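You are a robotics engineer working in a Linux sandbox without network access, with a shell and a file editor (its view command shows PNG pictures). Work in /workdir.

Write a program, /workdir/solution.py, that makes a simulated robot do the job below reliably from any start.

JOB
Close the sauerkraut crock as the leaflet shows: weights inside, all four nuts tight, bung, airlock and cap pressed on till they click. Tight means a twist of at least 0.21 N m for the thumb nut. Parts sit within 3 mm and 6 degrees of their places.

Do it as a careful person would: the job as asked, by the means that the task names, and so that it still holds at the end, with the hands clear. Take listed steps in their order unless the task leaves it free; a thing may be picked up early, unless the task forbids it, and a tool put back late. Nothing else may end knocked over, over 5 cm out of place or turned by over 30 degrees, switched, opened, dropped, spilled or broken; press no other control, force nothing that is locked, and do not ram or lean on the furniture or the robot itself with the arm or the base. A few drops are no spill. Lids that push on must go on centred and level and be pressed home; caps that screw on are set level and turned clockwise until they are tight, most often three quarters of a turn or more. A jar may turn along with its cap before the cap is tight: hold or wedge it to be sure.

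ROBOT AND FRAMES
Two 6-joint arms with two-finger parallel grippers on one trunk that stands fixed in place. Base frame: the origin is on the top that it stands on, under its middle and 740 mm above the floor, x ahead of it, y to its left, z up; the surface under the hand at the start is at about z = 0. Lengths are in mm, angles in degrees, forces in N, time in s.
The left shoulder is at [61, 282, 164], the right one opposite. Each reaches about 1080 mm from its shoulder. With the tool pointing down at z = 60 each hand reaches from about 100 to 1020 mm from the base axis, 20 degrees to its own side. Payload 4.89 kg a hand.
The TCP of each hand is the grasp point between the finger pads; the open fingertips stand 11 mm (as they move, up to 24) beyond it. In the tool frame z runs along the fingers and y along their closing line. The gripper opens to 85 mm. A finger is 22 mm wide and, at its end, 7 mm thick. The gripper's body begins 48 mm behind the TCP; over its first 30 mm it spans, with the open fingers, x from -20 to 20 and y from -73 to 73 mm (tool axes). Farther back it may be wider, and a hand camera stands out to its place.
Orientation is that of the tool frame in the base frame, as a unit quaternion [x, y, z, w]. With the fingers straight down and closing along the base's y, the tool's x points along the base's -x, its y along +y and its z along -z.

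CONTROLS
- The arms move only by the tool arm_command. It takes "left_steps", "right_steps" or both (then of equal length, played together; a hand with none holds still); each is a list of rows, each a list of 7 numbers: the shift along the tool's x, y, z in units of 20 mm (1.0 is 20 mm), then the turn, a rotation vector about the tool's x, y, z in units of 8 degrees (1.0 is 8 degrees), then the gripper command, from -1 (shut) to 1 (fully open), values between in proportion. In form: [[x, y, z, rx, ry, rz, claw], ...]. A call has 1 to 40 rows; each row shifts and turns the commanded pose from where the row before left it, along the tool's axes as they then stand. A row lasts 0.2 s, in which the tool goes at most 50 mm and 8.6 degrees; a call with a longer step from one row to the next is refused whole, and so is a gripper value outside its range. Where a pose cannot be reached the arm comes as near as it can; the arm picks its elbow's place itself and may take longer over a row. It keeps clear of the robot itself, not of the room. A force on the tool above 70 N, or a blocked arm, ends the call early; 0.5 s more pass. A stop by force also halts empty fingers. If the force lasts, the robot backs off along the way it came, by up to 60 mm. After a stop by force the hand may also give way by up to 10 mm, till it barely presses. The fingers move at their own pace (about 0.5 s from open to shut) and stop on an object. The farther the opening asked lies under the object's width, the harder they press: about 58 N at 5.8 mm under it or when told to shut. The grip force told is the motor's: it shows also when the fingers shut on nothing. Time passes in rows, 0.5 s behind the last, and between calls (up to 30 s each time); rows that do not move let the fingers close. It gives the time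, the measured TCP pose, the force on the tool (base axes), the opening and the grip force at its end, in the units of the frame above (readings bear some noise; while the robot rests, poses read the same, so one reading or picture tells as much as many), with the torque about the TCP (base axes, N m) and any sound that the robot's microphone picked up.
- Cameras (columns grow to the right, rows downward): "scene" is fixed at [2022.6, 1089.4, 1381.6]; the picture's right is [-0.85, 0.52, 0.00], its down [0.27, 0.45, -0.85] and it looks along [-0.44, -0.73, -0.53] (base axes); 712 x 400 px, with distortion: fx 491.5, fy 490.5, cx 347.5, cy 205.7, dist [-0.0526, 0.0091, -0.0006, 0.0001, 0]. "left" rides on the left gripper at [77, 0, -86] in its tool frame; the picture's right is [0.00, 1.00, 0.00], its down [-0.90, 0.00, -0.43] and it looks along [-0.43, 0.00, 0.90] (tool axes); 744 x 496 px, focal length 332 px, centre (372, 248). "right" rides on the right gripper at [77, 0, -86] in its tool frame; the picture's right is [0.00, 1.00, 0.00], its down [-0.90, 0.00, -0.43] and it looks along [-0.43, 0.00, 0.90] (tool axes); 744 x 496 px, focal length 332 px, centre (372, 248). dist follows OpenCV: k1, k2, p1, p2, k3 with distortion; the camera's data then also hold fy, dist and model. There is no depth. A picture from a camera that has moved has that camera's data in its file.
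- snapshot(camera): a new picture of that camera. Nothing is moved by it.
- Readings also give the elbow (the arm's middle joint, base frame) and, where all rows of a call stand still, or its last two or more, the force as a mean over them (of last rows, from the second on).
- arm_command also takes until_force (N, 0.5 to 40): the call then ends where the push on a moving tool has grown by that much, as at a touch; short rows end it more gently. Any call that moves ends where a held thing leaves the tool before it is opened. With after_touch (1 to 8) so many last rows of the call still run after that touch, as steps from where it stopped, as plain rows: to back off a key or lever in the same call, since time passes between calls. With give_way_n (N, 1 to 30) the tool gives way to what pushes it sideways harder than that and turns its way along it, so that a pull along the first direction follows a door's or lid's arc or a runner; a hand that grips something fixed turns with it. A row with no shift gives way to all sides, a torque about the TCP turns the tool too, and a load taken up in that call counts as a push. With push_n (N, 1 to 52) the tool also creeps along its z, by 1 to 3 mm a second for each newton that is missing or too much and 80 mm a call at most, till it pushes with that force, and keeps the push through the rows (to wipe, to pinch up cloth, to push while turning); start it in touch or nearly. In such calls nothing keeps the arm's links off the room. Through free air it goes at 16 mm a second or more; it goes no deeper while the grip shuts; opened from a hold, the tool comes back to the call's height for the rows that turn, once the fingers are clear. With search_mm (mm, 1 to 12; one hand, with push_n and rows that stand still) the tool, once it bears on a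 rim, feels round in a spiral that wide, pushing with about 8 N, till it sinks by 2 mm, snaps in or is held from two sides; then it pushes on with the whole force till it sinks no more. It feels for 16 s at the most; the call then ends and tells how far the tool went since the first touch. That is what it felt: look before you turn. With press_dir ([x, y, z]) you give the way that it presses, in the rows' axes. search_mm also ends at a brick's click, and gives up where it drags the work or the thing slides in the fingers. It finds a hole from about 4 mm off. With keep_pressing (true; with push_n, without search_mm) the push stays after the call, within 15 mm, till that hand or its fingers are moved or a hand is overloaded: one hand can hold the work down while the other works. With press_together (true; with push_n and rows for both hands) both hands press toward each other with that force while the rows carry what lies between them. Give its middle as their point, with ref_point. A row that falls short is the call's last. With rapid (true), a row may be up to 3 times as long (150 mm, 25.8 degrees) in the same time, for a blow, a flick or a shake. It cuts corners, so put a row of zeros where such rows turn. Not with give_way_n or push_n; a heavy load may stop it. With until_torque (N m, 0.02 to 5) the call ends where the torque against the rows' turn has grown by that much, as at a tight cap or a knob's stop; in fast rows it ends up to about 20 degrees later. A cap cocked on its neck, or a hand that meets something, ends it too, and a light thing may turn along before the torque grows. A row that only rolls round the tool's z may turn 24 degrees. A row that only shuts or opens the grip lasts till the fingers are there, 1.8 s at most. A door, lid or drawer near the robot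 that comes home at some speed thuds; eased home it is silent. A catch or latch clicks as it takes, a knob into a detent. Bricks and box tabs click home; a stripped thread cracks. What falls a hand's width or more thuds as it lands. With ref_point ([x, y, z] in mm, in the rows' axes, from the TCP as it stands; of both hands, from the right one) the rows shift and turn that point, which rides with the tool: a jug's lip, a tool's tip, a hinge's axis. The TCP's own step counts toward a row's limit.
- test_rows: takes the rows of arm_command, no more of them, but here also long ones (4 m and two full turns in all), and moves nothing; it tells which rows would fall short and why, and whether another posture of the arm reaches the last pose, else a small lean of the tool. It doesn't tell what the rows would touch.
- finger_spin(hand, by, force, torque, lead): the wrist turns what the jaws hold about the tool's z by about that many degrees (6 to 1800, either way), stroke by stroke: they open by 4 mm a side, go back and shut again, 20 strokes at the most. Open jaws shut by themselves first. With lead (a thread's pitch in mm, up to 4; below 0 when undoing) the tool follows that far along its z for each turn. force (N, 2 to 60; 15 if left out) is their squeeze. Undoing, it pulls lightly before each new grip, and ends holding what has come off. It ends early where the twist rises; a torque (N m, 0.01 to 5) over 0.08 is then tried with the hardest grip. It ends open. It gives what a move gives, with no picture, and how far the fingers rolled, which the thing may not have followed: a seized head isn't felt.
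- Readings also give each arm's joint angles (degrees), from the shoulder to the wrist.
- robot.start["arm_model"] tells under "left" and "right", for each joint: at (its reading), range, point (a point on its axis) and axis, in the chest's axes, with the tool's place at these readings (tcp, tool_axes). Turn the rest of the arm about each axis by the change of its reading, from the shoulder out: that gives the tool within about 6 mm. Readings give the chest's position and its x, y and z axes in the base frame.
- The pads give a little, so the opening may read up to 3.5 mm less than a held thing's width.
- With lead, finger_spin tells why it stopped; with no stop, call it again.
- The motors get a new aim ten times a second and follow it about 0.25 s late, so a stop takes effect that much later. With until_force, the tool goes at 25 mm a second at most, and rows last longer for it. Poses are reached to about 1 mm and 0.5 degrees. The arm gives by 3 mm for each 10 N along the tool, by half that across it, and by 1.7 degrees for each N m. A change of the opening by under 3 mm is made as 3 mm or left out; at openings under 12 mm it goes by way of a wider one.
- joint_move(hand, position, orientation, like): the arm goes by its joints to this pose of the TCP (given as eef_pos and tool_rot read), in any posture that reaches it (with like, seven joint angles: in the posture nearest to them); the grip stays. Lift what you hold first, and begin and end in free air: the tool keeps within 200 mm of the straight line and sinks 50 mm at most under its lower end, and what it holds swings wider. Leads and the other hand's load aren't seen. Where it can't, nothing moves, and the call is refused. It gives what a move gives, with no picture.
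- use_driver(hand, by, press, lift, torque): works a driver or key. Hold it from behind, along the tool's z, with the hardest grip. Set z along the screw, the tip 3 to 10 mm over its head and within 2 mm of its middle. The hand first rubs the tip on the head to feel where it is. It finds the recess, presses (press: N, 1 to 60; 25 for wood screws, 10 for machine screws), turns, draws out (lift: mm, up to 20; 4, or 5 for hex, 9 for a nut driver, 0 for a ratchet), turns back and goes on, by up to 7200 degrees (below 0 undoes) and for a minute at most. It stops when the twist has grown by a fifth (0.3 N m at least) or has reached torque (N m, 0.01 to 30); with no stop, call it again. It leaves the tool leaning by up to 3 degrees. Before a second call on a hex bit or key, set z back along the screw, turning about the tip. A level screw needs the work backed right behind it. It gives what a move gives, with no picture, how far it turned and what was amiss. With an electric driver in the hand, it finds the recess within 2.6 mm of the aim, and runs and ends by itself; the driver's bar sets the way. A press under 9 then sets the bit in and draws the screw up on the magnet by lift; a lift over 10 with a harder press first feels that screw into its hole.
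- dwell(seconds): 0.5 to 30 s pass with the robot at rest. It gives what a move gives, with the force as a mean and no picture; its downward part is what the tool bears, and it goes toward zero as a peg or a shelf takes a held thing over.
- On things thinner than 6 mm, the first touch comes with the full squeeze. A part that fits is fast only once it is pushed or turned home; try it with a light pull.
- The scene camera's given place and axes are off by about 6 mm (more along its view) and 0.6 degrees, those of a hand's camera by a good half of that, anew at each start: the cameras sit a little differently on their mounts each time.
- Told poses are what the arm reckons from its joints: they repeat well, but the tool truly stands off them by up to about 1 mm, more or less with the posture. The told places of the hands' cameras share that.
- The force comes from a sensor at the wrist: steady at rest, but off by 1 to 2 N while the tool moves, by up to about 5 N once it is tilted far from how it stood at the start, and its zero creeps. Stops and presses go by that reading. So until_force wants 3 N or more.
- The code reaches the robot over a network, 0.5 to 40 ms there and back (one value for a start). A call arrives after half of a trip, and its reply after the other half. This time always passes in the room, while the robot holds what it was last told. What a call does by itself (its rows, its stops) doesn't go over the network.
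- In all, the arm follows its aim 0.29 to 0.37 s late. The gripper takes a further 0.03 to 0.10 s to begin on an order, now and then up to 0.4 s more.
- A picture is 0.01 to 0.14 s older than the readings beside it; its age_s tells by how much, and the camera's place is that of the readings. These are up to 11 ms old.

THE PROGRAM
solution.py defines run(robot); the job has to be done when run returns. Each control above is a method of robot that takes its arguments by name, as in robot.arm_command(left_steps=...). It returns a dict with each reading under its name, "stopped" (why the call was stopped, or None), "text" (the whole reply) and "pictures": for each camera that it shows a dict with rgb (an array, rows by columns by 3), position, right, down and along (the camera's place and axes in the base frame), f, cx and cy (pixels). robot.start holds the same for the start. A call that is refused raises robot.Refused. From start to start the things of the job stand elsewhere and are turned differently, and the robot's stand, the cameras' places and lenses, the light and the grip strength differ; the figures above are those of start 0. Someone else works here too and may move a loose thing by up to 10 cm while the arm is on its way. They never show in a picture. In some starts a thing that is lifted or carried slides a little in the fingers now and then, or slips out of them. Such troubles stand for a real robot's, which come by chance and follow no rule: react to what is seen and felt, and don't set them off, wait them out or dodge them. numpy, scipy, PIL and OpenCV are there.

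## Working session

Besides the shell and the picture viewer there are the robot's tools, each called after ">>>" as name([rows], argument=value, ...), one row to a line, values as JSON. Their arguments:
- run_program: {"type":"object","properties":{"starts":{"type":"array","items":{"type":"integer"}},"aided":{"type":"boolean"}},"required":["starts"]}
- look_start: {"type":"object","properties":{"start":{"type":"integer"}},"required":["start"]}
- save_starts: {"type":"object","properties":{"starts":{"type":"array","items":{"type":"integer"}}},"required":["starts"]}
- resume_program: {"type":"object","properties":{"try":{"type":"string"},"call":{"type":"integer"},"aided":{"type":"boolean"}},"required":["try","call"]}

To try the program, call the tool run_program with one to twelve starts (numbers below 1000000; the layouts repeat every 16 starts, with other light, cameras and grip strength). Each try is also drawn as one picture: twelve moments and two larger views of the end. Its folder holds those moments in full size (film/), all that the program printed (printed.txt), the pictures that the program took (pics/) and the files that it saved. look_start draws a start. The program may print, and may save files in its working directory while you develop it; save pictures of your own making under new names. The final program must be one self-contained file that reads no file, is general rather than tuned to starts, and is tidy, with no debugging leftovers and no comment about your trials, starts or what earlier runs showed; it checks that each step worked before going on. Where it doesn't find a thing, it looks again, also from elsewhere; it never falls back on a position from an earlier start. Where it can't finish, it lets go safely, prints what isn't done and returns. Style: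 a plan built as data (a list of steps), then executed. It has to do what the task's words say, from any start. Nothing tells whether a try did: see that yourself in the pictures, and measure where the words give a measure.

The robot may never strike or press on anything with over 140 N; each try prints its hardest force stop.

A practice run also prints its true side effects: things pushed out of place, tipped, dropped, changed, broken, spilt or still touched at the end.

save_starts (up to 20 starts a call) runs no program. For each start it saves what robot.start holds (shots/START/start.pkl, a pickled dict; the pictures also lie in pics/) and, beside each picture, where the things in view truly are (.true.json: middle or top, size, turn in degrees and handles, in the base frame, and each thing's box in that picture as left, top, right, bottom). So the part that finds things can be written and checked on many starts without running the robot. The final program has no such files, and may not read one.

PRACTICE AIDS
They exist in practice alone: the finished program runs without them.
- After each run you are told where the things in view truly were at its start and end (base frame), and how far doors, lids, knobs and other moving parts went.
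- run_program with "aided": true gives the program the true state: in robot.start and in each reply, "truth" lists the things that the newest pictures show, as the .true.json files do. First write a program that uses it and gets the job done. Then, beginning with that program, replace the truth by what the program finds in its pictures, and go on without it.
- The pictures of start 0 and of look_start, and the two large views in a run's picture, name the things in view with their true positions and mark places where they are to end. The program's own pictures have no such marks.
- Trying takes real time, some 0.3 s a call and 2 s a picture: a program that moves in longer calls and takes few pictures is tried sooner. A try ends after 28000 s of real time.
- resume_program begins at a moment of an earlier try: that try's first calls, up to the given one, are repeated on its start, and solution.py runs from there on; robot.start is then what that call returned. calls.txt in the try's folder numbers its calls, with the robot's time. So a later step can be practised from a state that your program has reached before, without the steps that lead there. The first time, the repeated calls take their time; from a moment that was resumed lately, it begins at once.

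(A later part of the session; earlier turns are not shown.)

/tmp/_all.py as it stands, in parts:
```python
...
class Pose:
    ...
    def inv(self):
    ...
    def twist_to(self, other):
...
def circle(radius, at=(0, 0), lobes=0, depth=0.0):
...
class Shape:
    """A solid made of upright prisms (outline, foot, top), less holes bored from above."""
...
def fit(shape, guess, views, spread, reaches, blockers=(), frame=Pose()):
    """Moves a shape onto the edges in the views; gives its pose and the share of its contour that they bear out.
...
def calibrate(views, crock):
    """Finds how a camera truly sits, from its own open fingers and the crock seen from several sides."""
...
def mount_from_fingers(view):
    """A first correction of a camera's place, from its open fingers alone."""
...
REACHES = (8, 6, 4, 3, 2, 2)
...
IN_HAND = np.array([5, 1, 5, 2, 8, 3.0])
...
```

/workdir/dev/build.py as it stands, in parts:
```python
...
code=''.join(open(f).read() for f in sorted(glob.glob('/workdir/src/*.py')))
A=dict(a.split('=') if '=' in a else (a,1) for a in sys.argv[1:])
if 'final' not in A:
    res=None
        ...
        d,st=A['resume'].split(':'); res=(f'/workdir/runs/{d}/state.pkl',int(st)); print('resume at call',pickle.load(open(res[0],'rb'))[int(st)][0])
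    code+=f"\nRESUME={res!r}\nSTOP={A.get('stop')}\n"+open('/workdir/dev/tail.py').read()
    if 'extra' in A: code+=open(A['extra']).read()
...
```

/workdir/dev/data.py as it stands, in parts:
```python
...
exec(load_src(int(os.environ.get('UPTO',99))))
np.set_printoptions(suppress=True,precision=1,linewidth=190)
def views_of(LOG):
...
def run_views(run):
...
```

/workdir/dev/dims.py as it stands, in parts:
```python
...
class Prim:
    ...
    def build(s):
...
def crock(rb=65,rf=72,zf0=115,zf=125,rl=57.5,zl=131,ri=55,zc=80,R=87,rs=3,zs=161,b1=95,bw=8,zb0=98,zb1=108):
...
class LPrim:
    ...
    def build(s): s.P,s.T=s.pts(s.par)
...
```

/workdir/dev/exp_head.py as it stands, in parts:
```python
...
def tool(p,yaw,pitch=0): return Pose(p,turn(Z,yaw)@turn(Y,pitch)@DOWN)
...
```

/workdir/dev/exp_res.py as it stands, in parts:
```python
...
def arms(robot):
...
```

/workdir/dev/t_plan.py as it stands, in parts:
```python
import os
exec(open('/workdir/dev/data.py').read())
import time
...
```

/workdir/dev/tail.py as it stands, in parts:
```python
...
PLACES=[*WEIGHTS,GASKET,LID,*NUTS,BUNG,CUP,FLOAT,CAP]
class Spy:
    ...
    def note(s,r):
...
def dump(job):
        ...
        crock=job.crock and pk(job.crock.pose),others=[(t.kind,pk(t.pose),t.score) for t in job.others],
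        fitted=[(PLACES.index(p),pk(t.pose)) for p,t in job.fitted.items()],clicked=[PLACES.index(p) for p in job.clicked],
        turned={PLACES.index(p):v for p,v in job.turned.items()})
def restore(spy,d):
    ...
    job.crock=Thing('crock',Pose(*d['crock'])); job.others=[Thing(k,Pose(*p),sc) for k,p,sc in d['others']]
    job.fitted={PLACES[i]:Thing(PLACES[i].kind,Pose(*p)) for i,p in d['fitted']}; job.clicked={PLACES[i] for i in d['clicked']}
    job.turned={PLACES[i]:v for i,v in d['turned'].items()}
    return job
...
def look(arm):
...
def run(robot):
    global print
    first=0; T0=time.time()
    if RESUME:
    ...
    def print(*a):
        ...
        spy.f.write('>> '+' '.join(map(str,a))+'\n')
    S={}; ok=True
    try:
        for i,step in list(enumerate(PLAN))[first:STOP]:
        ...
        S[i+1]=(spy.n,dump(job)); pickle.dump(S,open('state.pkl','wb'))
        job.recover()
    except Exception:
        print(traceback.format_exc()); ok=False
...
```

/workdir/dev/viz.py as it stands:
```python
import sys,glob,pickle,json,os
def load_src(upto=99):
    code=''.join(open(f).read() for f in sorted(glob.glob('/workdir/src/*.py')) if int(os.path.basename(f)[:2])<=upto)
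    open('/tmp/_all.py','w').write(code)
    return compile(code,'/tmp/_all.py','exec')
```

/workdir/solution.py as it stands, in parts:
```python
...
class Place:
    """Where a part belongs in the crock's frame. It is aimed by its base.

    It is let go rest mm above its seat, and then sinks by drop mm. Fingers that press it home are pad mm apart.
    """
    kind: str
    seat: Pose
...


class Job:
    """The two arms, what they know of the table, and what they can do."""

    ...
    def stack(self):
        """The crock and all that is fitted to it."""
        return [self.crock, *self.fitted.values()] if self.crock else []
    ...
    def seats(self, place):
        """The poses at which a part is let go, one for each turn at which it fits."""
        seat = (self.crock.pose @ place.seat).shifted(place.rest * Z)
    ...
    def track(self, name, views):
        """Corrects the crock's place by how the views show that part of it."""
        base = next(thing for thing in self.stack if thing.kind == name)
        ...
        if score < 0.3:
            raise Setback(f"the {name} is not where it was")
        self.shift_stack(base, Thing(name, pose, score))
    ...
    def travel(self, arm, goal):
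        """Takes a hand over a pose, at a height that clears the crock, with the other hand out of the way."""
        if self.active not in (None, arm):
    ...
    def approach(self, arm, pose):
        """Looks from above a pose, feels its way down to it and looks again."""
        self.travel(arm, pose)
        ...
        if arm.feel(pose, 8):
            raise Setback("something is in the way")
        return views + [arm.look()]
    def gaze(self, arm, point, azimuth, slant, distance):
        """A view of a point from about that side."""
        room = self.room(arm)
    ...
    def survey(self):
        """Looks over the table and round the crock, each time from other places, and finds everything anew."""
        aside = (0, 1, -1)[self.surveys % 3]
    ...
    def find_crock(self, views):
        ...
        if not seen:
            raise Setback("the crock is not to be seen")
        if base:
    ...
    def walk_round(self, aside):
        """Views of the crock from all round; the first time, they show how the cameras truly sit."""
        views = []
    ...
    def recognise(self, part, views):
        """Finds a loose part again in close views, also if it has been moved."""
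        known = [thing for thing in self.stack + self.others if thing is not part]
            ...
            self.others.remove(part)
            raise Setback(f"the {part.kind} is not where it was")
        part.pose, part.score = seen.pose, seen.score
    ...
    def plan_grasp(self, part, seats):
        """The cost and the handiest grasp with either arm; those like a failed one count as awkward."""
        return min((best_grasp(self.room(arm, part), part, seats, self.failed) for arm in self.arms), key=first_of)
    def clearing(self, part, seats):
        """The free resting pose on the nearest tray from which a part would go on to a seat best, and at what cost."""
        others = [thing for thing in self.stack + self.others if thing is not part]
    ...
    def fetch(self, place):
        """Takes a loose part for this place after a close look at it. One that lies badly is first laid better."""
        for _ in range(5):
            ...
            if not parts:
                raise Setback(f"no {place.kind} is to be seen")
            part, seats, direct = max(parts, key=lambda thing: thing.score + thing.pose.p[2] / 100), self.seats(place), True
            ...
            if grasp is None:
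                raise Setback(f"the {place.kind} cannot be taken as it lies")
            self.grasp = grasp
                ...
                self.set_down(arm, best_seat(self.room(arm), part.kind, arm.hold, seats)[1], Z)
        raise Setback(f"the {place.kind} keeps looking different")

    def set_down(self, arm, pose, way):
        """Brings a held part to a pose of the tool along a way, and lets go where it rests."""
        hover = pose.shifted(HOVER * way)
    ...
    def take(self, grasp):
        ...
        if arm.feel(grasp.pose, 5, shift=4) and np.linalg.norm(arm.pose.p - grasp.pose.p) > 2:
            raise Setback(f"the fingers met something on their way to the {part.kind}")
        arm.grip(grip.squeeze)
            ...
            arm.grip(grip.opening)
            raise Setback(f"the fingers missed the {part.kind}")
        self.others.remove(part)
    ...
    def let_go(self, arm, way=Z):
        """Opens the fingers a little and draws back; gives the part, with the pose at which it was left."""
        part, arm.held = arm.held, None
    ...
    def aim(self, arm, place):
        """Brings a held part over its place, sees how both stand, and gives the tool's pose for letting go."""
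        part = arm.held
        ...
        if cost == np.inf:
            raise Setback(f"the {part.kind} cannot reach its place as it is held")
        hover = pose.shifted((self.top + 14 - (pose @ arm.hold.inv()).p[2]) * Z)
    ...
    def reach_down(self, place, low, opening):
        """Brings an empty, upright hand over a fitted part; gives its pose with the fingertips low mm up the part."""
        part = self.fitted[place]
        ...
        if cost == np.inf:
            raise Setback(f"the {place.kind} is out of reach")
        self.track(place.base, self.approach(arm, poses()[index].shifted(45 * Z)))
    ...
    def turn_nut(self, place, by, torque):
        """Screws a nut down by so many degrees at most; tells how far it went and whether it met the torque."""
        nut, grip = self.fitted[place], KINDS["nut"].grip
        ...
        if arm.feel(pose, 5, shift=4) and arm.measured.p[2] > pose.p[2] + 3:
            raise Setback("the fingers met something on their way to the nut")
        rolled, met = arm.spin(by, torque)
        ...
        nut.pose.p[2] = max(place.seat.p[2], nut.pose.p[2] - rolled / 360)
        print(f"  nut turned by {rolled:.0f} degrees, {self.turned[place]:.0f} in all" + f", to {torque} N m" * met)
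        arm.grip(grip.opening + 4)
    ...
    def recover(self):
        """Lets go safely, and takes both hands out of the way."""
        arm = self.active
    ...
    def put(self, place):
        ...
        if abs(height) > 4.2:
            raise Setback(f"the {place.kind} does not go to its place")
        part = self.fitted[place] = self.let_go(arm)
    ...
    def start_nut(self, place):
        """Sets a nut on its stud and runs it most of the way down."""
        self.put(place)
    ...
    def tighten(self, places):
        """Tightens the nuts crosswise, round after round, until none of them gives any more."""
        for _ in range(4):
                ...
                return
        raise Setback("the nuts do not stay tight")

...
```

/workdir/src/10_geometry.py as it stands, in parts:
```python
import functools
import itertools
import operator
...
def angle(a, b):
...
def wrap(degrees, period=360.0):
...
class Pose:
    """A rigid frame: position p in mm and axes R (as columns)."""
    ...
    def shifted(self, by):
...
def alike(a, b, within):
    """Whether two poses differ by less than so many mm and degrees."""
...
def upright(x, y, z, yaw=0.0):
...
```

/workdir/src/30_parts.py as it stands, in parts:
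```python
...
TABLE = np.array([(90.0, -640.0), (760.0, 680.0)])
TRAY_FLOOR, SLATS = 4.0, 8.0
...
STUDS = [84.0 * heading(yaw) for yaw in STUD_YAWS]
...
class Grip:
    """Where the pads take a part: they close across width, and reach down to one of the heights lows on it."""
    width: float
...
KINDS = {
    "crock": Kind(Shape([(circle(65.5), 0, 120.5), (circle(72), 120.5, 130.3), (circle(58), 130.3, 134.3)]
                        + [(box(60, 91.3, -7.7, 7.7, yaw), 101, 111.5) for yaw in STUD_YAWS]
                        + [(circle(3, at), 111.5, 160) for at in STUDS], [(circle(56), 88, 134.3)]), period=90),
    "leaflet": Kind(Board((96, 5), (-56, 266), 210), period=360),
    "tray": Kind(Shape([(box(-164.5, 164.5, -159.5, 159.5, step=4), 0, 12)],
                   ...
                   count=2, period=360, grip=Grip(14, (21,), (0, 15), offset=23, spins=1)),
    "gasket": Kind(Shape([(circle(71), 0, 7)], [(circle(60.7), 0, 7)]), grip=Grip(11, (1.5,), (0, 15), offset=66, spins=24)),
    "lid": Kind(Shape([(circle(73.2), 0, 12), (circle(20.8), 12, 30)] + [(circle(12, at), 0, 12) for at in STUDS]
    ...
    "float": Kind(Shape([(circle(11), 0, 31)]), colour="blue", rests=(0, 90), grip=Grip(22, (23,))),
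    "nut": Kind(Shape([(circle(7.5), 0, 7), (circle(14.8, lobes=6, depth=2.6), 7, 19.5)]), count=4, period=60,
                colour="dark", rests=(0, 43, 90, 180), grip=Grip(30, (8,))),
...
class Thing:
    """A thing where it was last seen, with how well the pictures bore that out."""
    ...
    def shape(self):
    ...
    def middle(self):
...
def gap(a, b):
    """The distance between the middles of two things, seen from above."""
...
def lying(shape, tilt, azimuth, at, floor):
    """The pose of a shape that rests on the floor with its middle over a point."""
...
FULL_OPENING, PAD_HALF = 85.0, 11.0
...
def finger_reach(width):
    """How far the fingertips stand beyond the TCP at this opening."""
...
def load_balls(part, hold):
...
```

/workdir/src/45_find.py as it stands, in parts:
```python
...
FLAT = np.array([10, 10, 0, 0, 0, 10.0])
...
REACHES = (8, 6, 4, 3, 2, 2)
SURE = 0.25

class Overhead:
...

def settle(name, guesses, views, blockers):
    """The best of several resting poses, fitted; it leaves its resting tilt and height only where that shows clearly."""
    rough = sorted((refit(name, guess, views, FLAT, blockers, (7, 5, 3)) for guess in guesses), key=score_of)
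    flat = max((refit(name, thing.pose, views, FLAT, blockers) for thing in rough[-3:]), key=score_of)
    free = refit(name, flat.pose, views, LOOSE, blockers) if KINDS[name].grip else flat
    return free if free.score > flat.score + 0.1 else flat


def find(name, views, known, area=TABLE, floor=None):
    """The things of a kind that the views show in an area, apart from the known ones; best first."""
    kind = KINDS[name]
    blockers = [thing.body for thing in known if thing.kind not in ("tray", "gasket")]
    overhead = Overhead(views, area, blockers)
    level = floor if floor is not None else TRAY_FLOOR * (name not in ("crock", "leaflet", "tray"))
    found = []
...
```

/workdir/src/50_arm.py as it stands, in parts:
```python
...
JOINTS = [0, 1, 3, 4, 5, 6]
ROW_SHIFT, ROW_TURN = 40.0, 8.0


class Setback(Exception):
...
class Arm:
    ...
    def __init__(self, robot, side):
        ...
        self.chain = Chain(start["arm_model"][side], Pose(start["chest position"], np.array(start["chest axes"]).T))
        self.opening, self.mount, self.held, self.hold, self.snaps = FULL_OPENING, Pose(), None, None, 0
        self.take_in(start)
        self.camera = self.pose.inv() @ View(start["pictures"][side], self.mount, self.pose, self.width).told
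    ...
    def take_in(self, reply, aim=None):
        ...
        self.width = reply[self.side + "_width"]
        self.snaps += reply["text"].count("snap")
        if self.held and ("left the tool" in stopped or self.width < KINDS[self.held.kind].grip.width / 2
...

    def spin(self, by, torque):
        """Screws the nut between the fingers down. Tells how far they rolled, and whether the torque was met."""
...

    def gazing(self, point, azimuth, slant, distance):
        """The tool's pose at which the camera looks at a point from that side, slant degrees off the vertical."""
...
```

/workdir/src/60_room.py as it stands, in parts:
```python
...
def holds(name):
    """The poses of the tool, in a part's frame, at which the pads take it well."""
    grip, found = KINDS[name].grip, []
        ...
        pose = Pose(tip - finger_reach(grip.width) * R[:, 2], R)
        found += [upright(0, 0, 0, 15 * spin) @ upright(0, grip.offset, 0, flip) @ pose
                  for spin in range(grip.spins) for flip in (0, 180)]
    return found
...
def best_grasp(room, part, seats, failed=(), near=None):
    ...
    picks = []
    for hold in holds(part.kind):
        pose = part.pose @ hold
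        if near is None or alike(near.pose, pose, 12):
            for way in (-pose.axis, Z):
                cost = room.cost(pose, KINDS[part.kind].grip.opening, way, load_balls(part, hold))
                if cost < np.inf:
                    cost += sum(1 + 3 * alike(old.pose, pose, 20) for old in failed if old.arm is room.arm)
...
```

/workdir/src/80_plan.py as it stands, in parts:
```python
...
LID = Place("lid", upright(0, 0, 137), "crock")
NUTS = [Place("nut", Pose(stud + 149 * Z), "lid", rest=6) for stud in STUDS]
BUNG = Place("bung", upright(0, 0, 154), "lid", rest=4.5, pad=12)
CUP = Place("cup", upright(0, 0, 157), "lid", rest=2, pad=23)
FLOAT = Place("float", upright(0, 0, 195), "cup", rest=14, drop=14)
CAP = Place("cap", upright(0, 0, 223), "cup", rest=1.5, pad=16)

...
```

```bash
cd /workdir; grep -h "search_mm" runs/0*/trace.txt | sed 's/.*F=//' | cut -c1-260; grep -rh -i "search\|held from\|felt" runs/0*/printed.txt | cut -c1-300 | sort | uniq -c | sort -rn | head -20
```

```text
[0.0, 1.0, -0.1] the right tool went since the first touch: [0.1, 0.0, -5.3] | stopped in row 8 (right hand): it sank and bears again, or is held from two sides; the commanded pose is now
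[-3.1, -3.7, 0.2] the left tool went since the first touch: [0.7, 1.8, -4.9] | stopped in row 8 (left hand): it sank and bears again, or is held from two sides; the commanded pose is now t
[-0.3, -0.1, 1.6] the left tool went since the first touch: [0.7, -0.6, -7.5] | stopped in row 8 (left hand): it sank and bears again, or is held from two sides; the commanded pose is now 
[-1.3, -1.5, 8.1] the left tool went since the first touch: [-2.5, 1.8, -0.7]
[-1.9, 4.0, 7.2] the left tool went since the first touch: [3.2, 0.3, -0.4]
      1 search: t=136.3 p=[462.3 109.8 187.6] w=29.5 gf=57.8 F=[ 1.1 -3.5  1.2] T=[0.06, 0.03, 0.02] the left tool went since the first touch: [-0.8, 0.6, 0.0] stopped in row 3 (left hand): it sank and bears again, or is held from two sides; the commanded pose is now the measured one
```

```bash
cd /workdir; grep -h "   S " runs/01[78]*/trace.txt | awk '{print $2, $NF}' | sort | awk '{a[$1]=a[$1]" "$2} END{for(k in a) print k, a[k]}'
cat > dev/t_nut.py <<'E'
from data import *
V=[]
for run in ('018_start0','018_start13','018_start2'):
    R=run_views(run)
    V+=[R[n]() for n in R if R[n].held=='nut' and (n-2 in R and R[n-2].held)]
def star(r,d): return circle(r,lobes=6,depth=d)
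M={'old':[(circle(7.5),0,7),(star(14.8,2.6),7,19.5)],
 'c9':[(circle(9),0,7),(star(14.8,2.6),7,19.5)],
 'c9 top in':[(circle(9),0,7),(star(14.8,2.6),7,19),(star(14.0,2.6),19,20)],
 'c9 top in 8':[(circle(9),0,8),(star(14.8,2.6),8,19),(star(14.0,2.6),19,20)],
 'c9 8':[(circle(9),0,8),(star(14.6,2.6),8,20)],
 'c9 8 d3':[(circle(9),0,8),(star(14.8,3),8,20)],
 'c8.5 8 d3':[(circle(8.5),0,8),(star(14.8,3),8,20)],
 'c8.5 7 14.5':[(circle(8.5),0,7),(star(14.5,2.6),7,20)],
 'c8.5 7 14.5 d2.8':[(circle(8.5),0,7),(star(14.6,2.9),7,20.5)],
}
for k,p in M.items():
    S=Shape(p); out=[]
    for v in V:
        h=v.held; f,sc=fit(S,h.pose,[v],IN_HAND,REACHES,frame=v.tool)
        f2,sc2=fit(S,h.pose,[v],np.array([5,1,0,0,0,3.]),REACHES,frame=v.tool)
        out.append(np.r_[(v.tool.inv()@h.pose).twist_to(v.tool.inv()@f)[[0,2,4]],100*sc,(v.tool.inv()@h.pose).twist_to(v.tool.inv()@f2)[0],100*sc2])
    print(k,np.mean(out,0),np.std(out,0))
E
cd dev; python3 t_nut.py
```

```text
bung  0.58 0.61 0.63 0.65 0.66 0.67 0.73 0.78
stand  0.59 0.64 0.66 0.67 0.68 0.68 0.76 0.80
cap  0.67 0.68 0.74 0.74 0.74 0.76 0.89 0.89
weight  0.52 0.53 0.53 0.54 0.55 0.55 0.55 0.55 0.58 0.58 0.58 0.60 0.61 0.63 0.63 0.64
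nut  0.51 0.52 0.58 0.63 0.63 0.64 0.65 0.65 0.65 0.65 0.65 0.65 0.66 0.66 0.67 0.67 0.67 0.68 0.70 0.71 0.72 0.72 0.72 0.74 0.74 0.74 0.74 0.74 0.74 0.75 0.75 0.75
crock  0.55 0.56 0.56 0.57 0.57 0.57 0.59 0.59
lid  0.51 0.51 0.62 0.65 0.71 0.73 0.73 0.73
gasket  0.57 0.60 0.68 0.68 0.71 0.81 0.86 0.88
leaflet  0.61 0.61 0.69 0.69 0.72 0.72 0.72 0.73
cup  0.45 0.45 0.50 0.51 0.58 0.58 0.59 0.63
tray  0.46 0.47 0.48 0.48 0.49 0.49 0.49 0.49 0.50 0.50 0.50 0.51 0.53 0.53 0.54 0.57
float  0.69 0.71 0.72 0.73 0.79 0.80 0.80 0.82
old [-0.7  0.9  2.7 67.  -0.3 56.7] [1.  0.9 2.  5.  0.7 6.9]
c9 [-1.   1.1  2.1 70.1 -0.5 60.2] [0.8 0.8 2.  5.6 0.6 7.6]
c9 top in [-0.9  0.4 -0.  62.  -0.6 58.9] [1.  1.3 1.7 4.9 0.6 4.9]
c9 top in 8 [-0.2 -0.3 -0.1 59.5 -0.3 57.6] [0.8 1.1 1.9 5.  0.6 5.2]
c9 8 [ 0.1  0.2  0.7 66.   0.1 61.4] [0.7 1.  2.4 5.4 0.7 7.9]
c9 8 d3 [-0.3  0.6  1.3 66.   0.1 60.8] [0.9 0.9 2.6 6.7 0.7 7.6]
c8.5 8 d3 [-0.1  0.5  1.4 67.9  0.2 65.3] [0.8 0.9 2.3 7.3 0.6 7.4]
c8.5 7 14.5 [-0.2  0.4  1.8 69.6 -0.1 61.6] [0.8 1.1 1.9 6.8 0.6 6.5]
c8.5 7 14.5 d2.8 [-0.8  1.4  1.3 69.8 -0.2 56.5] [0.7 1.2 1.9 5.5 0.7 4.3]
```

```bash
cd /workdir; cat > dev/t_nut.py <<'E'
from data import *
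V=[]
for run in ('018_start0','018_start13','018_start2'):
    R=run_views(run)
    V+=[R[n]() for n in R if R[n].held=='nut' and (n-2 in R and R[n-2].held)]
def ev(p):
    S=Shape([(circle(p[0]),0,p[1]),(circle(p[2],lobes=6,depth=p[3]),p[1],p[4])]); out=[]
    for v in V:
        h=v.held; f2,sc2=fit(S,h.pose,[v],np.array([5,1,0,0,0,3.]),(6,4,3,2),frame=v.tool)
        f,sc=fit(S,f2,[v],IN_HAND,(3,2,2),frame=v.tool)
        out.append(np.r_[(v.tool.inv()@f2).twist_to(v.tool.inv()@f)[[0,2,4]],100*sc,(v.tool.inv()@h.pose).twist_to(v.tool.inv()@f2)[0],100*sc2])
    m=np.mean(out,0); return m[5]+m[3]-2*abs(m[2])-3*abs(m[1]),m,np.std(out,0)
p=np.array([8.5,8,14.7,2.8,20.]); best=ev(p)
for st in (.4,.2,.2):
    for i in range(5):
        for s in (1,-1):
            q=p.copy(); q[i]+=s*st; e=ev(q)
            if e[0]>best[0]: p,best=q,e; break
    print(p,best)
E
cd dev; python3 t_nut.py
```

```text
[ 8.1  8.4 14.7  2.8 20. ] (np.float64(137.73099136109101), array([-0.3,  0.2, -0.4, 70.9,  0.4, 68.3]), array([0.2, 0.4, 0.9, 7.7, 0.6, 7.5]))
[ 8.1  8.4 14.7  2.8 20. ] (np.float64(137.73099136109101), array([-0.3,  0.2, -0.4, 70.9,  0.4, 68.3]), array([0.2, 0.4, 0.9, 7.7, 0.6, 7.5]))
[ 8.1  8.4 14.7  2.8 20. ] (np.float64(137.73099136109101), array([-0.3,  0.2, -0.4, 70.9,  0.4, 68.3]), array([0.2, 0.4, 0.9, 7.7, 0.6, 7.5]))
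```

```bash
cd /workdir; cp -r src src_v1; python3 - <<'E'
import re
def sub(f,a,b,n=1):
    s=open(f).read(); assert a in s,(f,a); open(f,'w').write(s.replace(a,b,n))
sub('src/10_geometry.py','import functools\n','import contextlib\nimport functools\n')
sub('src/30_parts.py','[(circle(7.5), 0, 7), (circle(14.8, lobes=6, depth=2.6), 7, 19.5)]','[(circle(8.1), 0, 8.4), (circle(14.7, lobes=6, depth=2.8), 8.4, 20)]')
sub('src/30_parts.py','Grip(11, (1.5,), (0, 15)','Grip(11, (1.5, 4.8), (0, 15)')
sub('src/30_parts.py','reach down to one of the heights lows on it."""','reach down to one of the lows, best first."""')
# find
sub('src/45_find.py','SURE = 0.25','SURE = 0.3')
sub('src/45_find.py','''    return free if free.score > flat.score + 0.1 else flat
''','''    return free if free.score > flat.score + 0.1 and not alike(free.pose, flat.pose, 4) else flat
''')
sub('src/45_find.py','''def find(name, views, known, area=TABLE, floor=None):
    """The things of a kind that the views show in an area, apart from the known ones; best first."""
    kind = KINDS[name]
    blockers = [thing.body for thing in known if thing.kind not in ("tray", "gasket")]
    overhead = Overhead(views, area, blockers)
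''','''def solids(things):
    """The bodies of those things that can hide others."""
    return [thing.body for thing in things if thing.kind not in ("tray", "gasket")]


def find(name, views, known, area=TABLE, floor=None, upon=()):
    """The things of a kind that the views show in an area, beside the known things or upon those others."""
    kind, blockers = KINDS[name], solids([*known, *upon])
    overhead = Overhead(views, area, solids(known))
''')
# arm
sub('src/50_arm.py','''ROW_SHIFT, ROW_TURN = 40.0, 8.0
''','''ROW_SHIFT, ROW_TURN = 40.0, 8.0
IN_HAND = np.array([8, 1, 8, 2, 12, 3.0])
''')
sub('src/50_arm.py','''        self.opening, self.mount, self.held, self.hold, self.snaps = FULL_OPENING, Pose(), None, None, 0
''','''        self.opening, self.mount, self.clicked = FULL_OPENING, Pose(), False
        self.held = self.hold = self.sight = None
''')
sub('src/50_arm.py','''self.snaps += reply["text"].count("snap")''','''self.clicked |= "snap" in reply["text"]''')
sub('src/50_arm.py','''    def gazing(self''','''    def in_hand(self, view, guess):
        """The pose in the tool's frame at which a view shows the held part."""
        pose, score = fit(self.held.shape, view.tool @ guess, [view], IN_HAND, (12, *REACHES), frame=view.tool)
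        note(f"  in hand {np.round(guess.twist_to(view.tool.inv() @ pose), 1)} ({score:.2f})")
        if score < SURE:
            raise Setback(f"the {self.held.kind} sits badly in the fingers")
        return view.tool.inv() @ pose

    def follow_slide(self, view):
        """Corrects the hold where a view shows the held part otherwise than it showed when it was taken."""
        sight, skin = self.in_hand(view, self.sight), self.held.shape.skin
        if np.abs(sight(skin) - self.sight(skin)).max() > 1.2:
            self.hold, self.sight = self.hold @ self.sight @ sight.inv(), sight

    def gazing(self''')
# room
sub('src/60_room.py','''    """The poses of the tool, in a part's frame, at which the pads take it well."""''','''    """The poses of the tool, in a part's frame, at which the pads take it, each with a cost."""''')
sub('src/60_room.py','''found += [upright(0, 0, 0, 15 * spin) @ upright(0, grip.offset, 0, flip) @ pose
''','''found += [(2 * grip.lows.index(low), upright(0, 0, 0, 15 * spin) @ upright(0, grip.offset, 0, flip) @ pose)
''')
sub('src/60_room.py','''    for hold in holds(part.kind):
''','''    for extra, hold in holds(part.kind):
''')
sub('src/60_room.py','''                cost = room.cost(pose, KINDS[part.kind].grip.opening, way, load_balls(part, hold))
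''','''                load = load_balls(part, hold) if angle(way, Z) > 10 else None
                cost = extra + room.cost(pose, KINDS[part.kind].grip.opening, way, load)
''')
E
cat > src/70_job.py <<'E'
# ---------------------------------------------------------------- the work

STOCK = (["tray"], ["stand", "weight", "gasket", "lid"], ["cap", "float", "nut", "cup", "bung"])
LEVEL = np.array([6, 6, 6, 0, 0, 10.0])
SPOTS = range(-120, 121, 20)
AWKWARD = 25.0
LID_TOP = 149.0
TIGHT, SNUG = 0.3, 0.08
PRESSES = (20, 28, 36, 43, 50)


@dataclass(frozen=True, eq=False)
class Place:
    """Where a part belongs in the crock's frame. It is aimed by its base.

    It is let go rest mm above its seat, and then sinks by drop mm. One that fits closely is felt into place.
    Fingers that press it home are pad mm apart.
    """
    kind: str
    seat: Pose
    base: str
    rest: float = 0.0
    drop: float = 0.0
    close: bool = False
    pad: float = 0.0

    @property
    def height(self):
        """The height at which the part stays once it is let go."""
        return self.seat.p[2] + self.rest - self.drop


class Job:
    """The two arms, what they know of the table, and what they can do."""

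    def __init__(self, robot):
        self.arms = [Arm(robot, side) for side in ("left", "right")]
        self.active, self.errand, self.grasp, self.failed = None, None, None, []
        self.crock, self.others, self.fitted, self.surveys, self.calibrated = None, [], {}, 0, False

    # ------------------------------------------------------------ knowing

    @property
    def stack(self):
        """The crock and all that is fitted to it."""
        return [self.crock, *self.fitted.values()] if self.crock else []

    @property
    def landmark(self):
        """What shows best of the stack."""
        return next((thing for thing in self.stack if thing.kind == "lid"), self.crock)

    @property
    def top(self):
        things = [thing for thing in self.stack + self.others if thing.kind != "leaflet"]
        return max(thing.pose(thing.shape.skin)[:, 2].max() for thing in things) if self.crock else 300.0

    @property
    def clicked(self):
        return any(arm.clicked for arm in self.arms)

    def bodies(self, without):
        return [thing.body for thing in self.stack if thing is not without]

    def room(self, arm, without=None):
        other = self.arms[arm is self.arms[0]]
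        return Room(arm, other, [thing for thing in self.stack + self.others if thing is not without], self.top + 25)

    def seats(self, place):
        """The poses at which a part is let go, one for each turn at which it fits."""
        seat = (self.crock.pose @ place.seat).shifted(place.rest * Z)
        return [seat @ upright(0, 0, 0, yaw) for yaw in np.arange(0, 360, KINDS[place.kind].period or 15)]

    def nearest_seat(self, place, pose):
        return min(self.seats(place), key=lambda seat: np.linalg.norm(seat.twist_to(pose)[3:]))

    def misfit(self, place, part, height):
        """How far a part is from its place at that height, as a share of what is allowed."""
        seat = self.nearest_seat(place, part.pose)
        shift = part.middle - seat.shifted((height - seat.p[2]) * Z)(part.shape.middle)
        twist = abs(wrap(part.pose.yaw - seat.yaw)) * (KINDS[place.kind].period > 60)
        note(f"  {place.kind}: off by {np.round(shift, 1)}, tilt {part.pose.tilt:.1f}, turn {twist:.1f} ({part.score:.2f})")
        return max(np.linalg.norm(shift[:2]) / 3, abs(shift[2]) / 3.5, part.pose.tilt / 6, twist / 6)

    def mark(self, place, part):
        """Counts a part as fitted."""
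        part.pose = self.nearest_seat(place, part.pose).shifted(-place.drop * Z)
        self.fitted[place] = part

    def shift_stack(self, base, pose):
        """Moves the crock and all on it so that one of them comes to this pose."""
        period = KINDS[base.kind].period
        yaw = wrap(pose.yaw - base.pose.yaw, period) if period else 0.0
        change = upright(*pose.p[:2], 0, yaw) @ upright(*-base.pose.p[:2], 0)
        for thing in self.stack:
            thing.pose = change @ thing.pose

    def track(self, name, views):
        """Corrects the crock's place by how the views show that part of it."""
        base = next(thing for thing in self.stack if thing.kind == name)
        pose, score = fit(base.shape, base.pose, views, FLAT, REACHES, self.bodies(base))
        note(f"  track {name} {np.round(base.pose.twist_to(pose)[[0, 1, 5]], 1)} ({score:.2f})")
        if score < SURE:
            raise Setback(f"the {name} is not where it was")
        self.shift_stack(base, pose)

    # ------------------------------------------------------------ moving

    def travel(self, arm, goal):
        """Takes a hand over a pose, at a height that clears the crock, with the other hand out of the way."""
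        if self.active not in (None, arm):
            self.park(self.active)
        self.active, room = arm, self.room(arm)
        arm.follow(room.route(room.raised(goal)))

    def park(self, arm):
        arm.follow(self.room(arm).route(pointing((290, 310 * arm.sign, 650))))
        self.active, arm.parked = None, arm.bulk

    def approach(self, arm, pose):
        """Looks from above a pose, feels its way down to it and looks again."""
        self.travel(arm, pose)
        arm.open_wide()
        views = [arm.look()]
        if arm.feel(pose, 8):
            raise Setback("something is in the way")
        return views + [arm.look()]

    def gaze(self, arm, point, azimuth, slant, distance):
        """A view of a point from about that side."""
        room = self.room(arm)
        poses = [room.raised(arm.gazing(point, azimuth + off, slant, distance)) for off in (0, 15, -15, 30, -30, 60, -60)]
        self.travel(arm, min(poses, key=lambda pose: room.cost(pose, FULL_OPENING) + poses.index(pose)))
        arm.open_wide()
        return arm.look()

    # ------------------------------------------------------------ looking

    def survey(self):
        """Looks over the table and round the crock, each time from other places, and finds everything anew."""
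        aside = (0, 1, -1)[self.surveys % 3]
        self.surveys += 1
        back, wide = [], []
        for arm in self.arms:
            for views, pose in ((back, pointing((420, 220 * arm.sign, 400), 0, 45)),
                                (wide, pointing((500 + 50 * aside, (290 - 70 * abs(aside)) * arm.sign, 410), 25 * aside, 12))):
                self.travel(arm, pose)
                arm.open_wide()
                views.append(arm.look())
            self.park(arm)
            if not self.calibrated:
                arm.mount = back[-1].mount = mount_from_fingers(wide[-1])
        self.others = choose(find("leaflet", back, []), [])
        self.find_crock(wide)
        views = wide + self.walk_round(20 * aside)
        if not self.fitted:
            self.crock.pose = label_side(self.crock.pose, views)
        self.take_stock(views)

    def find_crock(self, views):
        """Finds the crock; a part that has fallen on it may hide it, and then it counts as unmoved."""
        base = self.landmark
        name, floor = (base.kind, base.pose.p[2]) if base else ("crock", 0.0)
        seen = choose(find(name, views, self.others, floor=floor), [])
        if seen and base:
            self.shift_stack(base, seen[0].pose)
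        elif seen:
            self.crock = seen[0]
        elif not base:
            raise Setback("the crock is not to be seen")

    def walk_round(self, aside):
        """Views of the crock from all round; the first time, they show how the cameras truly sit."""
        views = []
        for arm in self.arms:
            own = [self.gaze(arm, self.crock.pose(90 * Z), arm.sign * side + aside, slant, distance)
                   for side, slant, distance in ((170, 42, 320), (110, 30, 270), (45, 42, 320))]
            self.find_crock(own)
            if not self.calibrated:
                arm.mount, self.crock.pose = calibrate(own, self.crock.pose)
                for view in own:
                    view.mount = arm.mount
                    self.track("crock", [view])
            views += own
        self.calibrated = True
        return views

    def take_stock(self, views):
        """Finds the loose things. A part of the kind last handled may also have fallen on the crock, or into place."""
        place = self.errand
        for names in STOCK:
            known = self.stack + self.others
            wanted = [name for name in names if sum(thing.kind == name for thing in known) < KINDS[name].count]
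            seen = [thing for name in wanted for thing in find(name, views, known)]
            if place and place.kind in wanted:
                for floor in (place.height, LID_TOP if self.landmark.kind == "lid" else place.height + 20):
                    seen += find(place.kind, views, self.others, square(self.crock.pose.p, 110), floor, self.stack)
            self.others += choose(seen, self.others + [thing for thing in self.stack if thing.kind in wanted])
        for part in list(self.others):
            if place and place not in self.fitted and part.kind == place.kind and self.misfit(place, part, place.height) < 2:
                self.others.remove(part)
                self.mark(place, part)

    def recognise(self, part, views):
        """Finds a loose part again in close views, also if it has been moved."""
        known = [thing for thing in self.stack + self.others if thing is not part]
        if part.pose.p[2] > 60:
            found = [refit(part.kind, part.pose, views, LOOSE, solids(known))]
        else:
            found = find(part.kind, views, known, square(part.middle, 140))
        seen = max(found, key=score_of, default=None)
        note(f"  recognised {seen and (seen.pose.p, seen.pose.tilt, seen.score)}")
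        if seen is None or seen.score < SURE + 0.05:
            self.others.remove(part)
            raise Setback(f"the {part.kind} is not where it was")
        part.pose, part.score = seen.pose, seen.score

    def inspect(self, place):
        """The part at a place as it shows from two sides, and whether it sits there."""
        part, arm = self.fitted[place], self.active or self.arms[0]
        views = [self.gaze(arm, part.middle, arm.sign * side, 30, 190) for side in (165, 75)]
        self.track(place.base, views)
        guesses = [part.pose @ upright(0, 0, 0, yaw) for yaw in ((0, 20, 40) if place.kind == "nut" else (0,))]
        seen = settle(place.kind, guesses, views, self.bodies(part), LEVEL)
        return seen, self.misfit(place, seen, part.pose.p[2]) < 1 and seen.score > SURE

    def confirm(self, place):
        """Checks that a part which has been fastened is home."""
        self.fitted[place].pose.p[2] = place.seat.p[2]
        if not self.inspect(place)[1]:
            raise Setback(f"the {place.kind} is not home")

    # ------------------------------------------------------------ handling

    def plan_grasp(self, part, seats):
        """The cost and the handiest grasp with either arm; those like a failed one count as awkward."""
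        return min((best_grasp(self.room(arm, part), part, seats, self.failed) for arm in self.arms), key=first_of)

    def clearing(self, part, seats):
        """The free resting pose on the nearest tray from which a part would go on to a seat best, and at what cost."""
        others = [thing for thing in self.stack + self.others if thing is not part]
        points = np.vstack([thing.pose(thing.shape.skin) for thing in others])
        trays = sorted((thing for thing in others if thing.kind == "tray"), key=lambda tray: gap(tray, part))
        spots = np.array([tray.pose((x, y, 0)) for tray in trays[:1] for x in SPOTS for y in SPOTS]).reshape(-1, 3)
        free = cKDTree(points[points[:, 2] > TRAY_FLOOR + 2, :2]).query(spots[:, :2])[0]
        order = np.argsort(np.linalg.norm(spots - self.crock.pose.p, axis=1) / 10 - np.minimum(free, 70))
        tilt = max(rest for rest in KINDS[part.kind].rests if rest <= min(90, part.pose.tilt + 15))
        rests = [lying(part.shape, tilt, azimuth, spot, TRAY_FLOOR)
                 for spot in spots[order[:5:2]] for azimuth in range(0, 360, 60 if tilt else 360)]
        rooms = [self.room(arm, part) for arm in self.arms]
        costs = [min(best_grasp(room, Thing(part.kind, rest), seats)[0] for room in rooms) for rest in rests]
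        return min(zip(costs, rests), key=first_of, default=(np.inf, part.pose))

    def fetch(self, place):
        """Takes a loose part for this place after a close look at it. One that lies badly is first laid better."""
        for _ in range(5):
            parts = [thing for thing in self.others if thing.kind == place.kind]
            if not parts:
                raise Setback(f"no {place.kind} is to be seen")
            part, seats, direct = max(parts, key=lambda thing: thing.score + thing.pose.p[2] / 100), self.seats(place), True
            cost, grasp = self.plan_grasp(part, seats)
            note(f"  cost {cost:.1f}")
            if cost > AWKWARD and KINDS[part.kind].colour:
                later, rest = self.clearing(part, seats)
                rests = [rest @ upright(0, 0, 0, yaw) for yaw in range(0, 360, 15)]
                first, detour = self.plan_grasp(part, rests)
                if first + later + 5 < cost:
                    grasp, seats, direct = detour, rests, False
            if grasp is None:
                raise Setback(f"the {place.kind} cannot be taken as it lies")
            self.grasp = grasp
            self.recognise(part, self.approach(grasp.arm, grasp.hover))
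            _, grasp = best_grasp(self.room(grasp.arm, part), part, seats, self.failed, near=grasp)
            if grasp:
                arm = self.take(grasp)
                if direct:
                    return arm
                self.set_down(arm, best_seat(self.room(arm), part.kind, arm.hold, seats)[1], Z)
        raise Setback(f"the {place.kind} keeps looking different")

    def take(self, grasp):
        """Grips a part, sees how it sits in the fingers and lifts it."""
        arm, part, grip = grasp.arm, grasp.part, KINDS[grasp.part.kind].grip
        self.grasp = grasp
        self.failed.append(grasp)
        arm.glide(grasp.hover)
        arm.grip(grip.opening)
        if arm.feel(grasp.pose, 5, shift=4) and np.linalg.norm(arm.pose.p - grasp.pose.p) > 2:
            raise Setback(f"the fingers met something on their way to the {part.kind}")
        arm.grip(grip.squeeze)
        if not -4 < arm.width - grip.width < 3:
            arm.grip(grip.opening)
            raise Setback(f"the fingers missed the {part.kind}")
        self.others.remove(part)
        view = arm.look()
        (flat, kept), (free, moved) = (fit(part.shape, part.pose, [view], spread, REACHES, self.bodies(None))
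                                       for spread in (FLAT, LOOSE))
        note(f"  gripped {np.round(part.pose.twist_to(flat), 1)} ({kept:.2f}) {np.round(flat.twist_to(free), 1)} ({moved:.2f})")
        arm.held, arm.hold = part, (free if moved > kept + 0.2 else flat).inv() @ view.tool
        arm.sight = arm.in_hand(view, arm.hold.inv())
        if arm.feel(grasp.pose.shifted(20 * grasp.way), 20):
            self.others.append(self.let_go(arm, grasp.way))
            raise Setback(f"the {part.kind} is stuck")
        self.failed.pop()
        arm.glide(grasp.hover, 10)
        return arm

    def let_go(self, arm, way=Z):
        """Opens the fingers a little and draws back; gives the part, with the pose at which it was left."""
        part, arm.held = arm.held, None
        part.pose = arm.measured @ arm.hold.inv()
        arm.grip(KINDS[part.kind].grip.opening)
        arm.glide(arm.pose.shifted(HOVER * way), 12)
        return part

    def set_down(self, arm, pose, way):
        """Brings a held part to a pose of the tool along a way, and lets go where it rests."""
        hover = pose.shifted(HOVER * way)
        if not alike(arm.pose, pose, 3):
            self.travel(arm, hover)
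            if not arm.feel(hover, 5):
                arm.feel(pose.shifted(-4 * Z), 4, shift=3)
        self.others.append(self.let_go(arm, way))

    def aim(self, arm, place):
        """Brings a held part over its place, sees how both stand, and gives the tool's pose for letting go."""
        part = arm.held
        cost, pose = best_seat(self.room(arm), part.kind, arm.hold, self.seats(place))
        if cost == np.inf:
            raise Setback(f"the {part.kind} cannot reach its place as it is held")
        hover = pose.shifted((self.top + 14 - (pose @ arm.hold.inv()).p[2]) * Z)
        self.travel(arm, hover.shifted(40 * Z - 35 * hover.R[:, 0]))
        views = [arm.look()]
        arm.glide(hover)
        views.append(arm.look())
        arm.follow_slide(views[-1])
        for view in views:
            view.load = [(part.shape, view.tool @ arm.hold.inv())]
        self.track(place.base, views)
        held = arm.pose @ arm.hold.inv()
        goal = self.nearest_seat(place, held)
        arm.glide(goal.shifted((held.p[2] - goal.p[2]) * Z) @ arm.hold, 10)
        return goal @ arm.hold

    def install(self, place):
        """Fetches a part, feels it into its place and lets go."""
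        arm = self.fetch(place)
        for hand in self.arms:
            hand.clicked = False
        goal = self.aim(arm, place)
        touched = arm.feel(goal.shifted(8 * Z), 4, shift=3) or arm.feel(goal.shifted(-5 * Z), 4, shift=2)
        if touched and (place.close or arm.measured.p[2] > goal.p[2] + 3):
            arm.push(10, search_mm=3)
        note(f"  touch at {arm.measured.p[2] - goal.p[2]:.1f}")
        if not touched or not -6 < arm.measured.p[2] - goal.p[2] < 3.5:
            raise Setback(f"the {place.kind} does not go to its place")
        self.mark(place, self.let_go(arm))

    def reach_down(self, place, low, opening):
        """Brings an empty, upright hand over a fitted part; gives its pose with the fingertips low mm up the part."""
        part = self.fitted[place]

        def poses():
            return [pointing(part.pose.p + (low + finger_reach(opening)) * Z, yaw) for yaw in range(0, 360, 30)]

        options = [(room.cost(pose, opening) + (room.arm is not self.active), room.arm, index)
                   for room in (self.room(arm, part) for arm in self.arms) for index, pose in enumerate(poses())]
        cost, arm, index = min(options, key=first_of)
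        if cost == np.inf:
            raise Setback(f"the {place.kind} is out of reach")
        self.track(place.base, self.approach(arm, poses()[index].shifted(45 * Z)))
        arm.glide(poses()[index].shifted(45 * Z))
        arm.grip(opening)
        return arm, poses()[index]

    def turn_nut(self, place, by, torque):
        """Screws a nut down by so many degrees at most; tells how far it went and whether it met the torque."""
        nut, grip = self.fitted[place], KINDS["nut"].grip
        arm, pose = self.reach_down(place, grip.lows[0], grip.opening)
        if arm.feel(pose, 5, shift=4) and arm.measured.p[2] > pose.p[2] + 3:
            raise Setback("the fingers met something on their way to the nut")
        rolled, met = arm.spin(by, torque)
        nut.pose.p[2] = max(place.seat.p[2], nut.pose.p[2] - rolled / 360)
        print(f"  nut turned by {rolled:.0f} degrees" + f", to {torque} N m" * met)
        arm.grip(grip.opening + 4)
        arm.glide(arm.pose.shifted(HOVER * Z))
        return rolled, met

    def recover(self):
        """Lets go safely, and takes both hands out of the way."""
        arm = self.active
        if arm and arm.held:
            self.set_down(arm, self.grasp.pose, self.grasp.way)
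        if arm:
            arm.play([arm.pose.shifted(5 * Z)])
            self.park(arm)

    # ------------------------------------------------------------ the steps

    def put(self, place):
        """Sets a part at its place, unless it is there, and sets it anew if it sits badly."""
        if place is not self.errand:
            self.errand, self.failed = place, []
        for _ in range(3):
            if place not in self.fitted:
                self.install(place)
            seen, sits = self.inspect(place)
            if sits:
                return
            del self.fitted[place]
            if seen.score <= SURE:
                break
            self.others.append(seen)
        raise Setback(f"the {place.kind} is not at its place")

    def start_nut(self, place):
        """Sets a nut on its stud and runs it most of the way down."""
        self.put(place)
        self.turn_nut(place, 360 * (self.fitted[place].pose.p[2] - place.seat.p[2] - 1.5), SNUG)

    def tighten(self, places):
        """Tightens the nuts crosswise, round after round, until none of them gives any more."""
        for _ in range(4):
            results = [self.turn_nut(place, 1400, TIGHT) for place in places]
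            if all(met and rolled < 30 for rolled, met in results):
                break
        else:
            raise Setback("the nuts do not stay tight")
        for place in places:
            self.confirm(place)

    def press_on(self, place):
        """Sets a part at its place and presses it home with the fingertips, harder and harder till it clicks."""
        self.put(place)
        if not self.clicked:
            arm, pose = self.reach_down(place, self.fitted[place].shape.bounds[1, 2], place.pad)
            if not arm.feel(pose.shifted(-8 * Z), 4, shift=3):
                raise Setback(f"the fingers missed the {place.kind}")
            for force in itertools.takewhile(lambda _: not self.clicked, PRESSES):
                arm.push(force)
            arm.play(line(arm.pose, pose.shifted(HOVER * Z), 20))
        self.confirm(place)
        print("  it clicked home" if self.clicked else f"  no click was heard, but it is home after {PRESSES[-1]} N")


E
python3 - <<'E'
def sub(f,a,b,n=1):
    s=open(f).read(); assert a in s,(f,a); open(f,'w').write(s.replace(a,b,n))
sub('src/45_find.py','''def settle(name, guesses, views, blockers):
    """The best of several resting poses, fitted; it leaves its resting tilt and height only where that shows clearly."""
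    rough = sorted((refit(name, guess, views, FLAT, blockers, (7, 5, 3)) for guess in guesses), key=score_of)
    flat = max((refit(name, thing.pose, views, FLAT, blockers) for thing in rough[-3:]), key=score_of)
''','''def settle(name, guesses, views, blockers, spread=FLAT):
    """The best of several resting poses, fitted; it leaves its resting tilt and height only where that shows clearly."""
    rough = sorted((refit(name, guess, views, spread, blockers, (7, 5, 3)) for guess in guesses), key=score_of)
    flat = max((refit(name, thing.pose, views, spread, blockers) for thing in rough[-3:]), key=score_of)
''')
sub('src/45_find.py','''def solids(things):''','''def square(middle, half):
    return middle[:2] + [[-half], [half]]


def solids(things):''')
sub('src/50_arm.py','''    def spin(self''','''    def open_wide(self):
        if self.width < FULL_OPENING - 2:
            self.grip(FULL_OPENING)

    def spin(self''')
sub('src/80_plan.py','''NUTS = [Place("nut", Pose(stud + 149 * Z), "lid", rest=6) for stud in STUDS]
BUNG = Place("bung", upright(0, 0, 154), "lid", rest=4.5, pad=12)
CUP = Place("cup", upright(0, 0, 157), "lid", rest=2, pad=23)''','''NUTS = [Place("nut", Pose(stud + LID_TOP * Z), "lid", rest=6, close=True) for stud in STUDS]
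BUNG = Place("bung", upright(0, 0, 154), "lid", rest=2.5, close=True, pad=12)
CUP = Place("cup", upright(0, 0, 157), "lid", rest=2, close=True, pad=23)''')
sub('src/80_plan.py','rest=1.5, pad=16','rest=1.5, close=True, pad=16')
sub('src/80_plan.py','''    job.recover()
    print("NOT''','''    with contextlib.suppress(Setback):
        job.recover()
    print("NOT''')
# dev
sub('dev/tail.py',''',clicked=[PLACES.index(p) for p in job.clicked],
        turned={PLACES.index(p):v for p,v in job.turned.items()})''',')')
sub('dev/tail.py','''; job.clicked={PLACES[i] for i in d['clicked']}
    job.turned={PLACES[i]:v for i,v in d['turned'].items()}''','')
sub('dev/tail.py','    global print\n','    global print,note\n')
sub('dev/tail.py','    S={}; ok=True\n','''    def note(a): spy.f.write('>> '+a+'\\n')
    S={}; ok=True
''')
sub('dev/build.py','''if 'final' not in A:''','''if 'final' in A: code=''.join(l for l in code.splitlines(True) if not l.lstrip().startswith('note('))
else:''')
sub('dev/data.py','np.set_printoptions','def note(a): pass\nnp.set_printoptions')
E
cat > dev/t_absent.py <<'E'
from data import *
# how do absent parts score at their places?
def restore_stack(run,step):
    d=pickle.load(open(f'/workdir/runs/{run}/state.pkl','rb'))[step]
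    PL=[*WEIGHTS,GASKET,LID,*NUTS,BUNG,CUP,FLOAT,CAP]
    return d[0],Thing('crock',Pose(*d[1]['crock'])),[Thing(PL[i].kind,Pose(*p)) for i,p in d[1]['fitted']]
for run in ('018_start0','018_start2','018_start13'):
  R=run_views(run)
  for step,pl in ((2,WEIGHTS[1]),(3,GASKET),(4,GASKET),(4,LID),(5,NUTS[0]),(5,BUNG),(5,CUP)):
    n,ck,F=restore_stack(run,step); ns=[k for k in R if k<=n][-2:]; V=[R[k]() for k in ns]
    g=(ck.pose@pl.seat).shifted((pl.rest-pl.drop)*Z)
    B=[t.body for t in [ck]+F if t.kind!=pl.kind or pl.kind=='weight']
    t=settle(pl.kind,[g],V,B,LEVEL); print(run,step,pl.kind,g.twist_to(t.pose),round(t.score,2))
E
cd dev; python3 t_absent.py
```

```text
018_start0 2 weight [-0.5 -2.4 -5.3 -0.   0.   0.9] 0.34
018_start0 3 gasket [-0.9 -0.  -4.7  0.  -0.   0.5] 0.43
018_start0 4 gasket [ 0.3 -0.   0.6 -0.   0.  -0.5] 0.64
018_start0 4 lid [ 1.6  0.9 -5.3  0.  -0.   1.4] 0.19
018_start0 5 nut [  1.6   1.2  -0.3  -0.    0.  -10.9] 0.0
018_start0 5 bung [ 2.8 -1.5 -6.8 -0.   0.   0.5] 0.0
018_start0 5 cup [ 1.   0.4 -0.1  0.   0.   0.1] 0.01
018_start2 2 weight [-1.8  1.3 -3.2  0.  -0.   1. ] 0.28
018_start2 3 gasket [-1.  -0.2 -5.   0.  -0.   0.1] 0.42
018_start2 4 gasket [-0.2 -0.5 -0.5  0.   0.  -1. ] 0.58
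018_start2 4 lid [-0.   0.6 -0.9  0.   0.   0.1] 0.19
018_start2 5 nut [-0.6  0.1  1.7  0.  -0.  -1.1] 0.02
018_start2 5 bung [-4.9  2.6  1.3 -0.   0.   0.9] 0.0
018_start2 5 cup [-1.5  0.5  1.9  0.  -0.  -0.5] 0.0
018_start13 2 weight [ 0.2 -2.5 -7.8 -0.   0.   3.1] 0.38
018_start13 3 gasket [-0.3 -0.9 -5.3  0.  -0.  -0.3] 0.36
018_start13 4 gasket [-0.4 -0.   0.6 -0.   0.  -4.4] 0.64
018_start13 4 lid [ 1.2 -0.1 -3.3  0.  -0.  -0. ] 0.2
018_start13 5 nut [  1.8  -0.    7.7   0.   -0.  -11.1] 0.02
018_start13 5 bung [ 3.7 -0.7 -8.2  0.   0.   1. ] 0.0
018_start13 5 cup [-0.4  1.3 -4.3 -0.   0.   0.4] 0.0
```

```bash
cd /workdir; python3 - <<'E'
def sub(f,a,b,n=1):
    s=open(f).read(); assert a in s,(f,a); open(f,'w').write(s.replace(a,b,n))
sub('src/45_find.py','SURE = 0.3','SURE, CLEAR = 0.3, 0.45')
sub('src/70_job.py','''        if part.pose.p[2] > 60:
            found = [refit(part.kind, part.pose, views, LOOSE, solids(known))]
        else:
            found = find(part.kind, views, known, square(part.middle, 140))
''','''        if part.pose.p[2] > 60:
            found, least = [refit(part.kind, part.pose, views, LOOSE, solids(known))], CLEAR
        else:
            found, least = find(part.kind, views, known, square(part.middle, 140)), SURE
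''')
sub('src/70_job.py','seen.score < SURE + 0.05','seen.score < least')
sub('src/70_job.py','if seen.score <= SURE:','if seen.score < CLEAR:')
E
python3 dev/build.py; python3 -m pyflakes solution.py 2>&1 | head
```

```text
1630 lines
python3.13: No module named pyflakes
```

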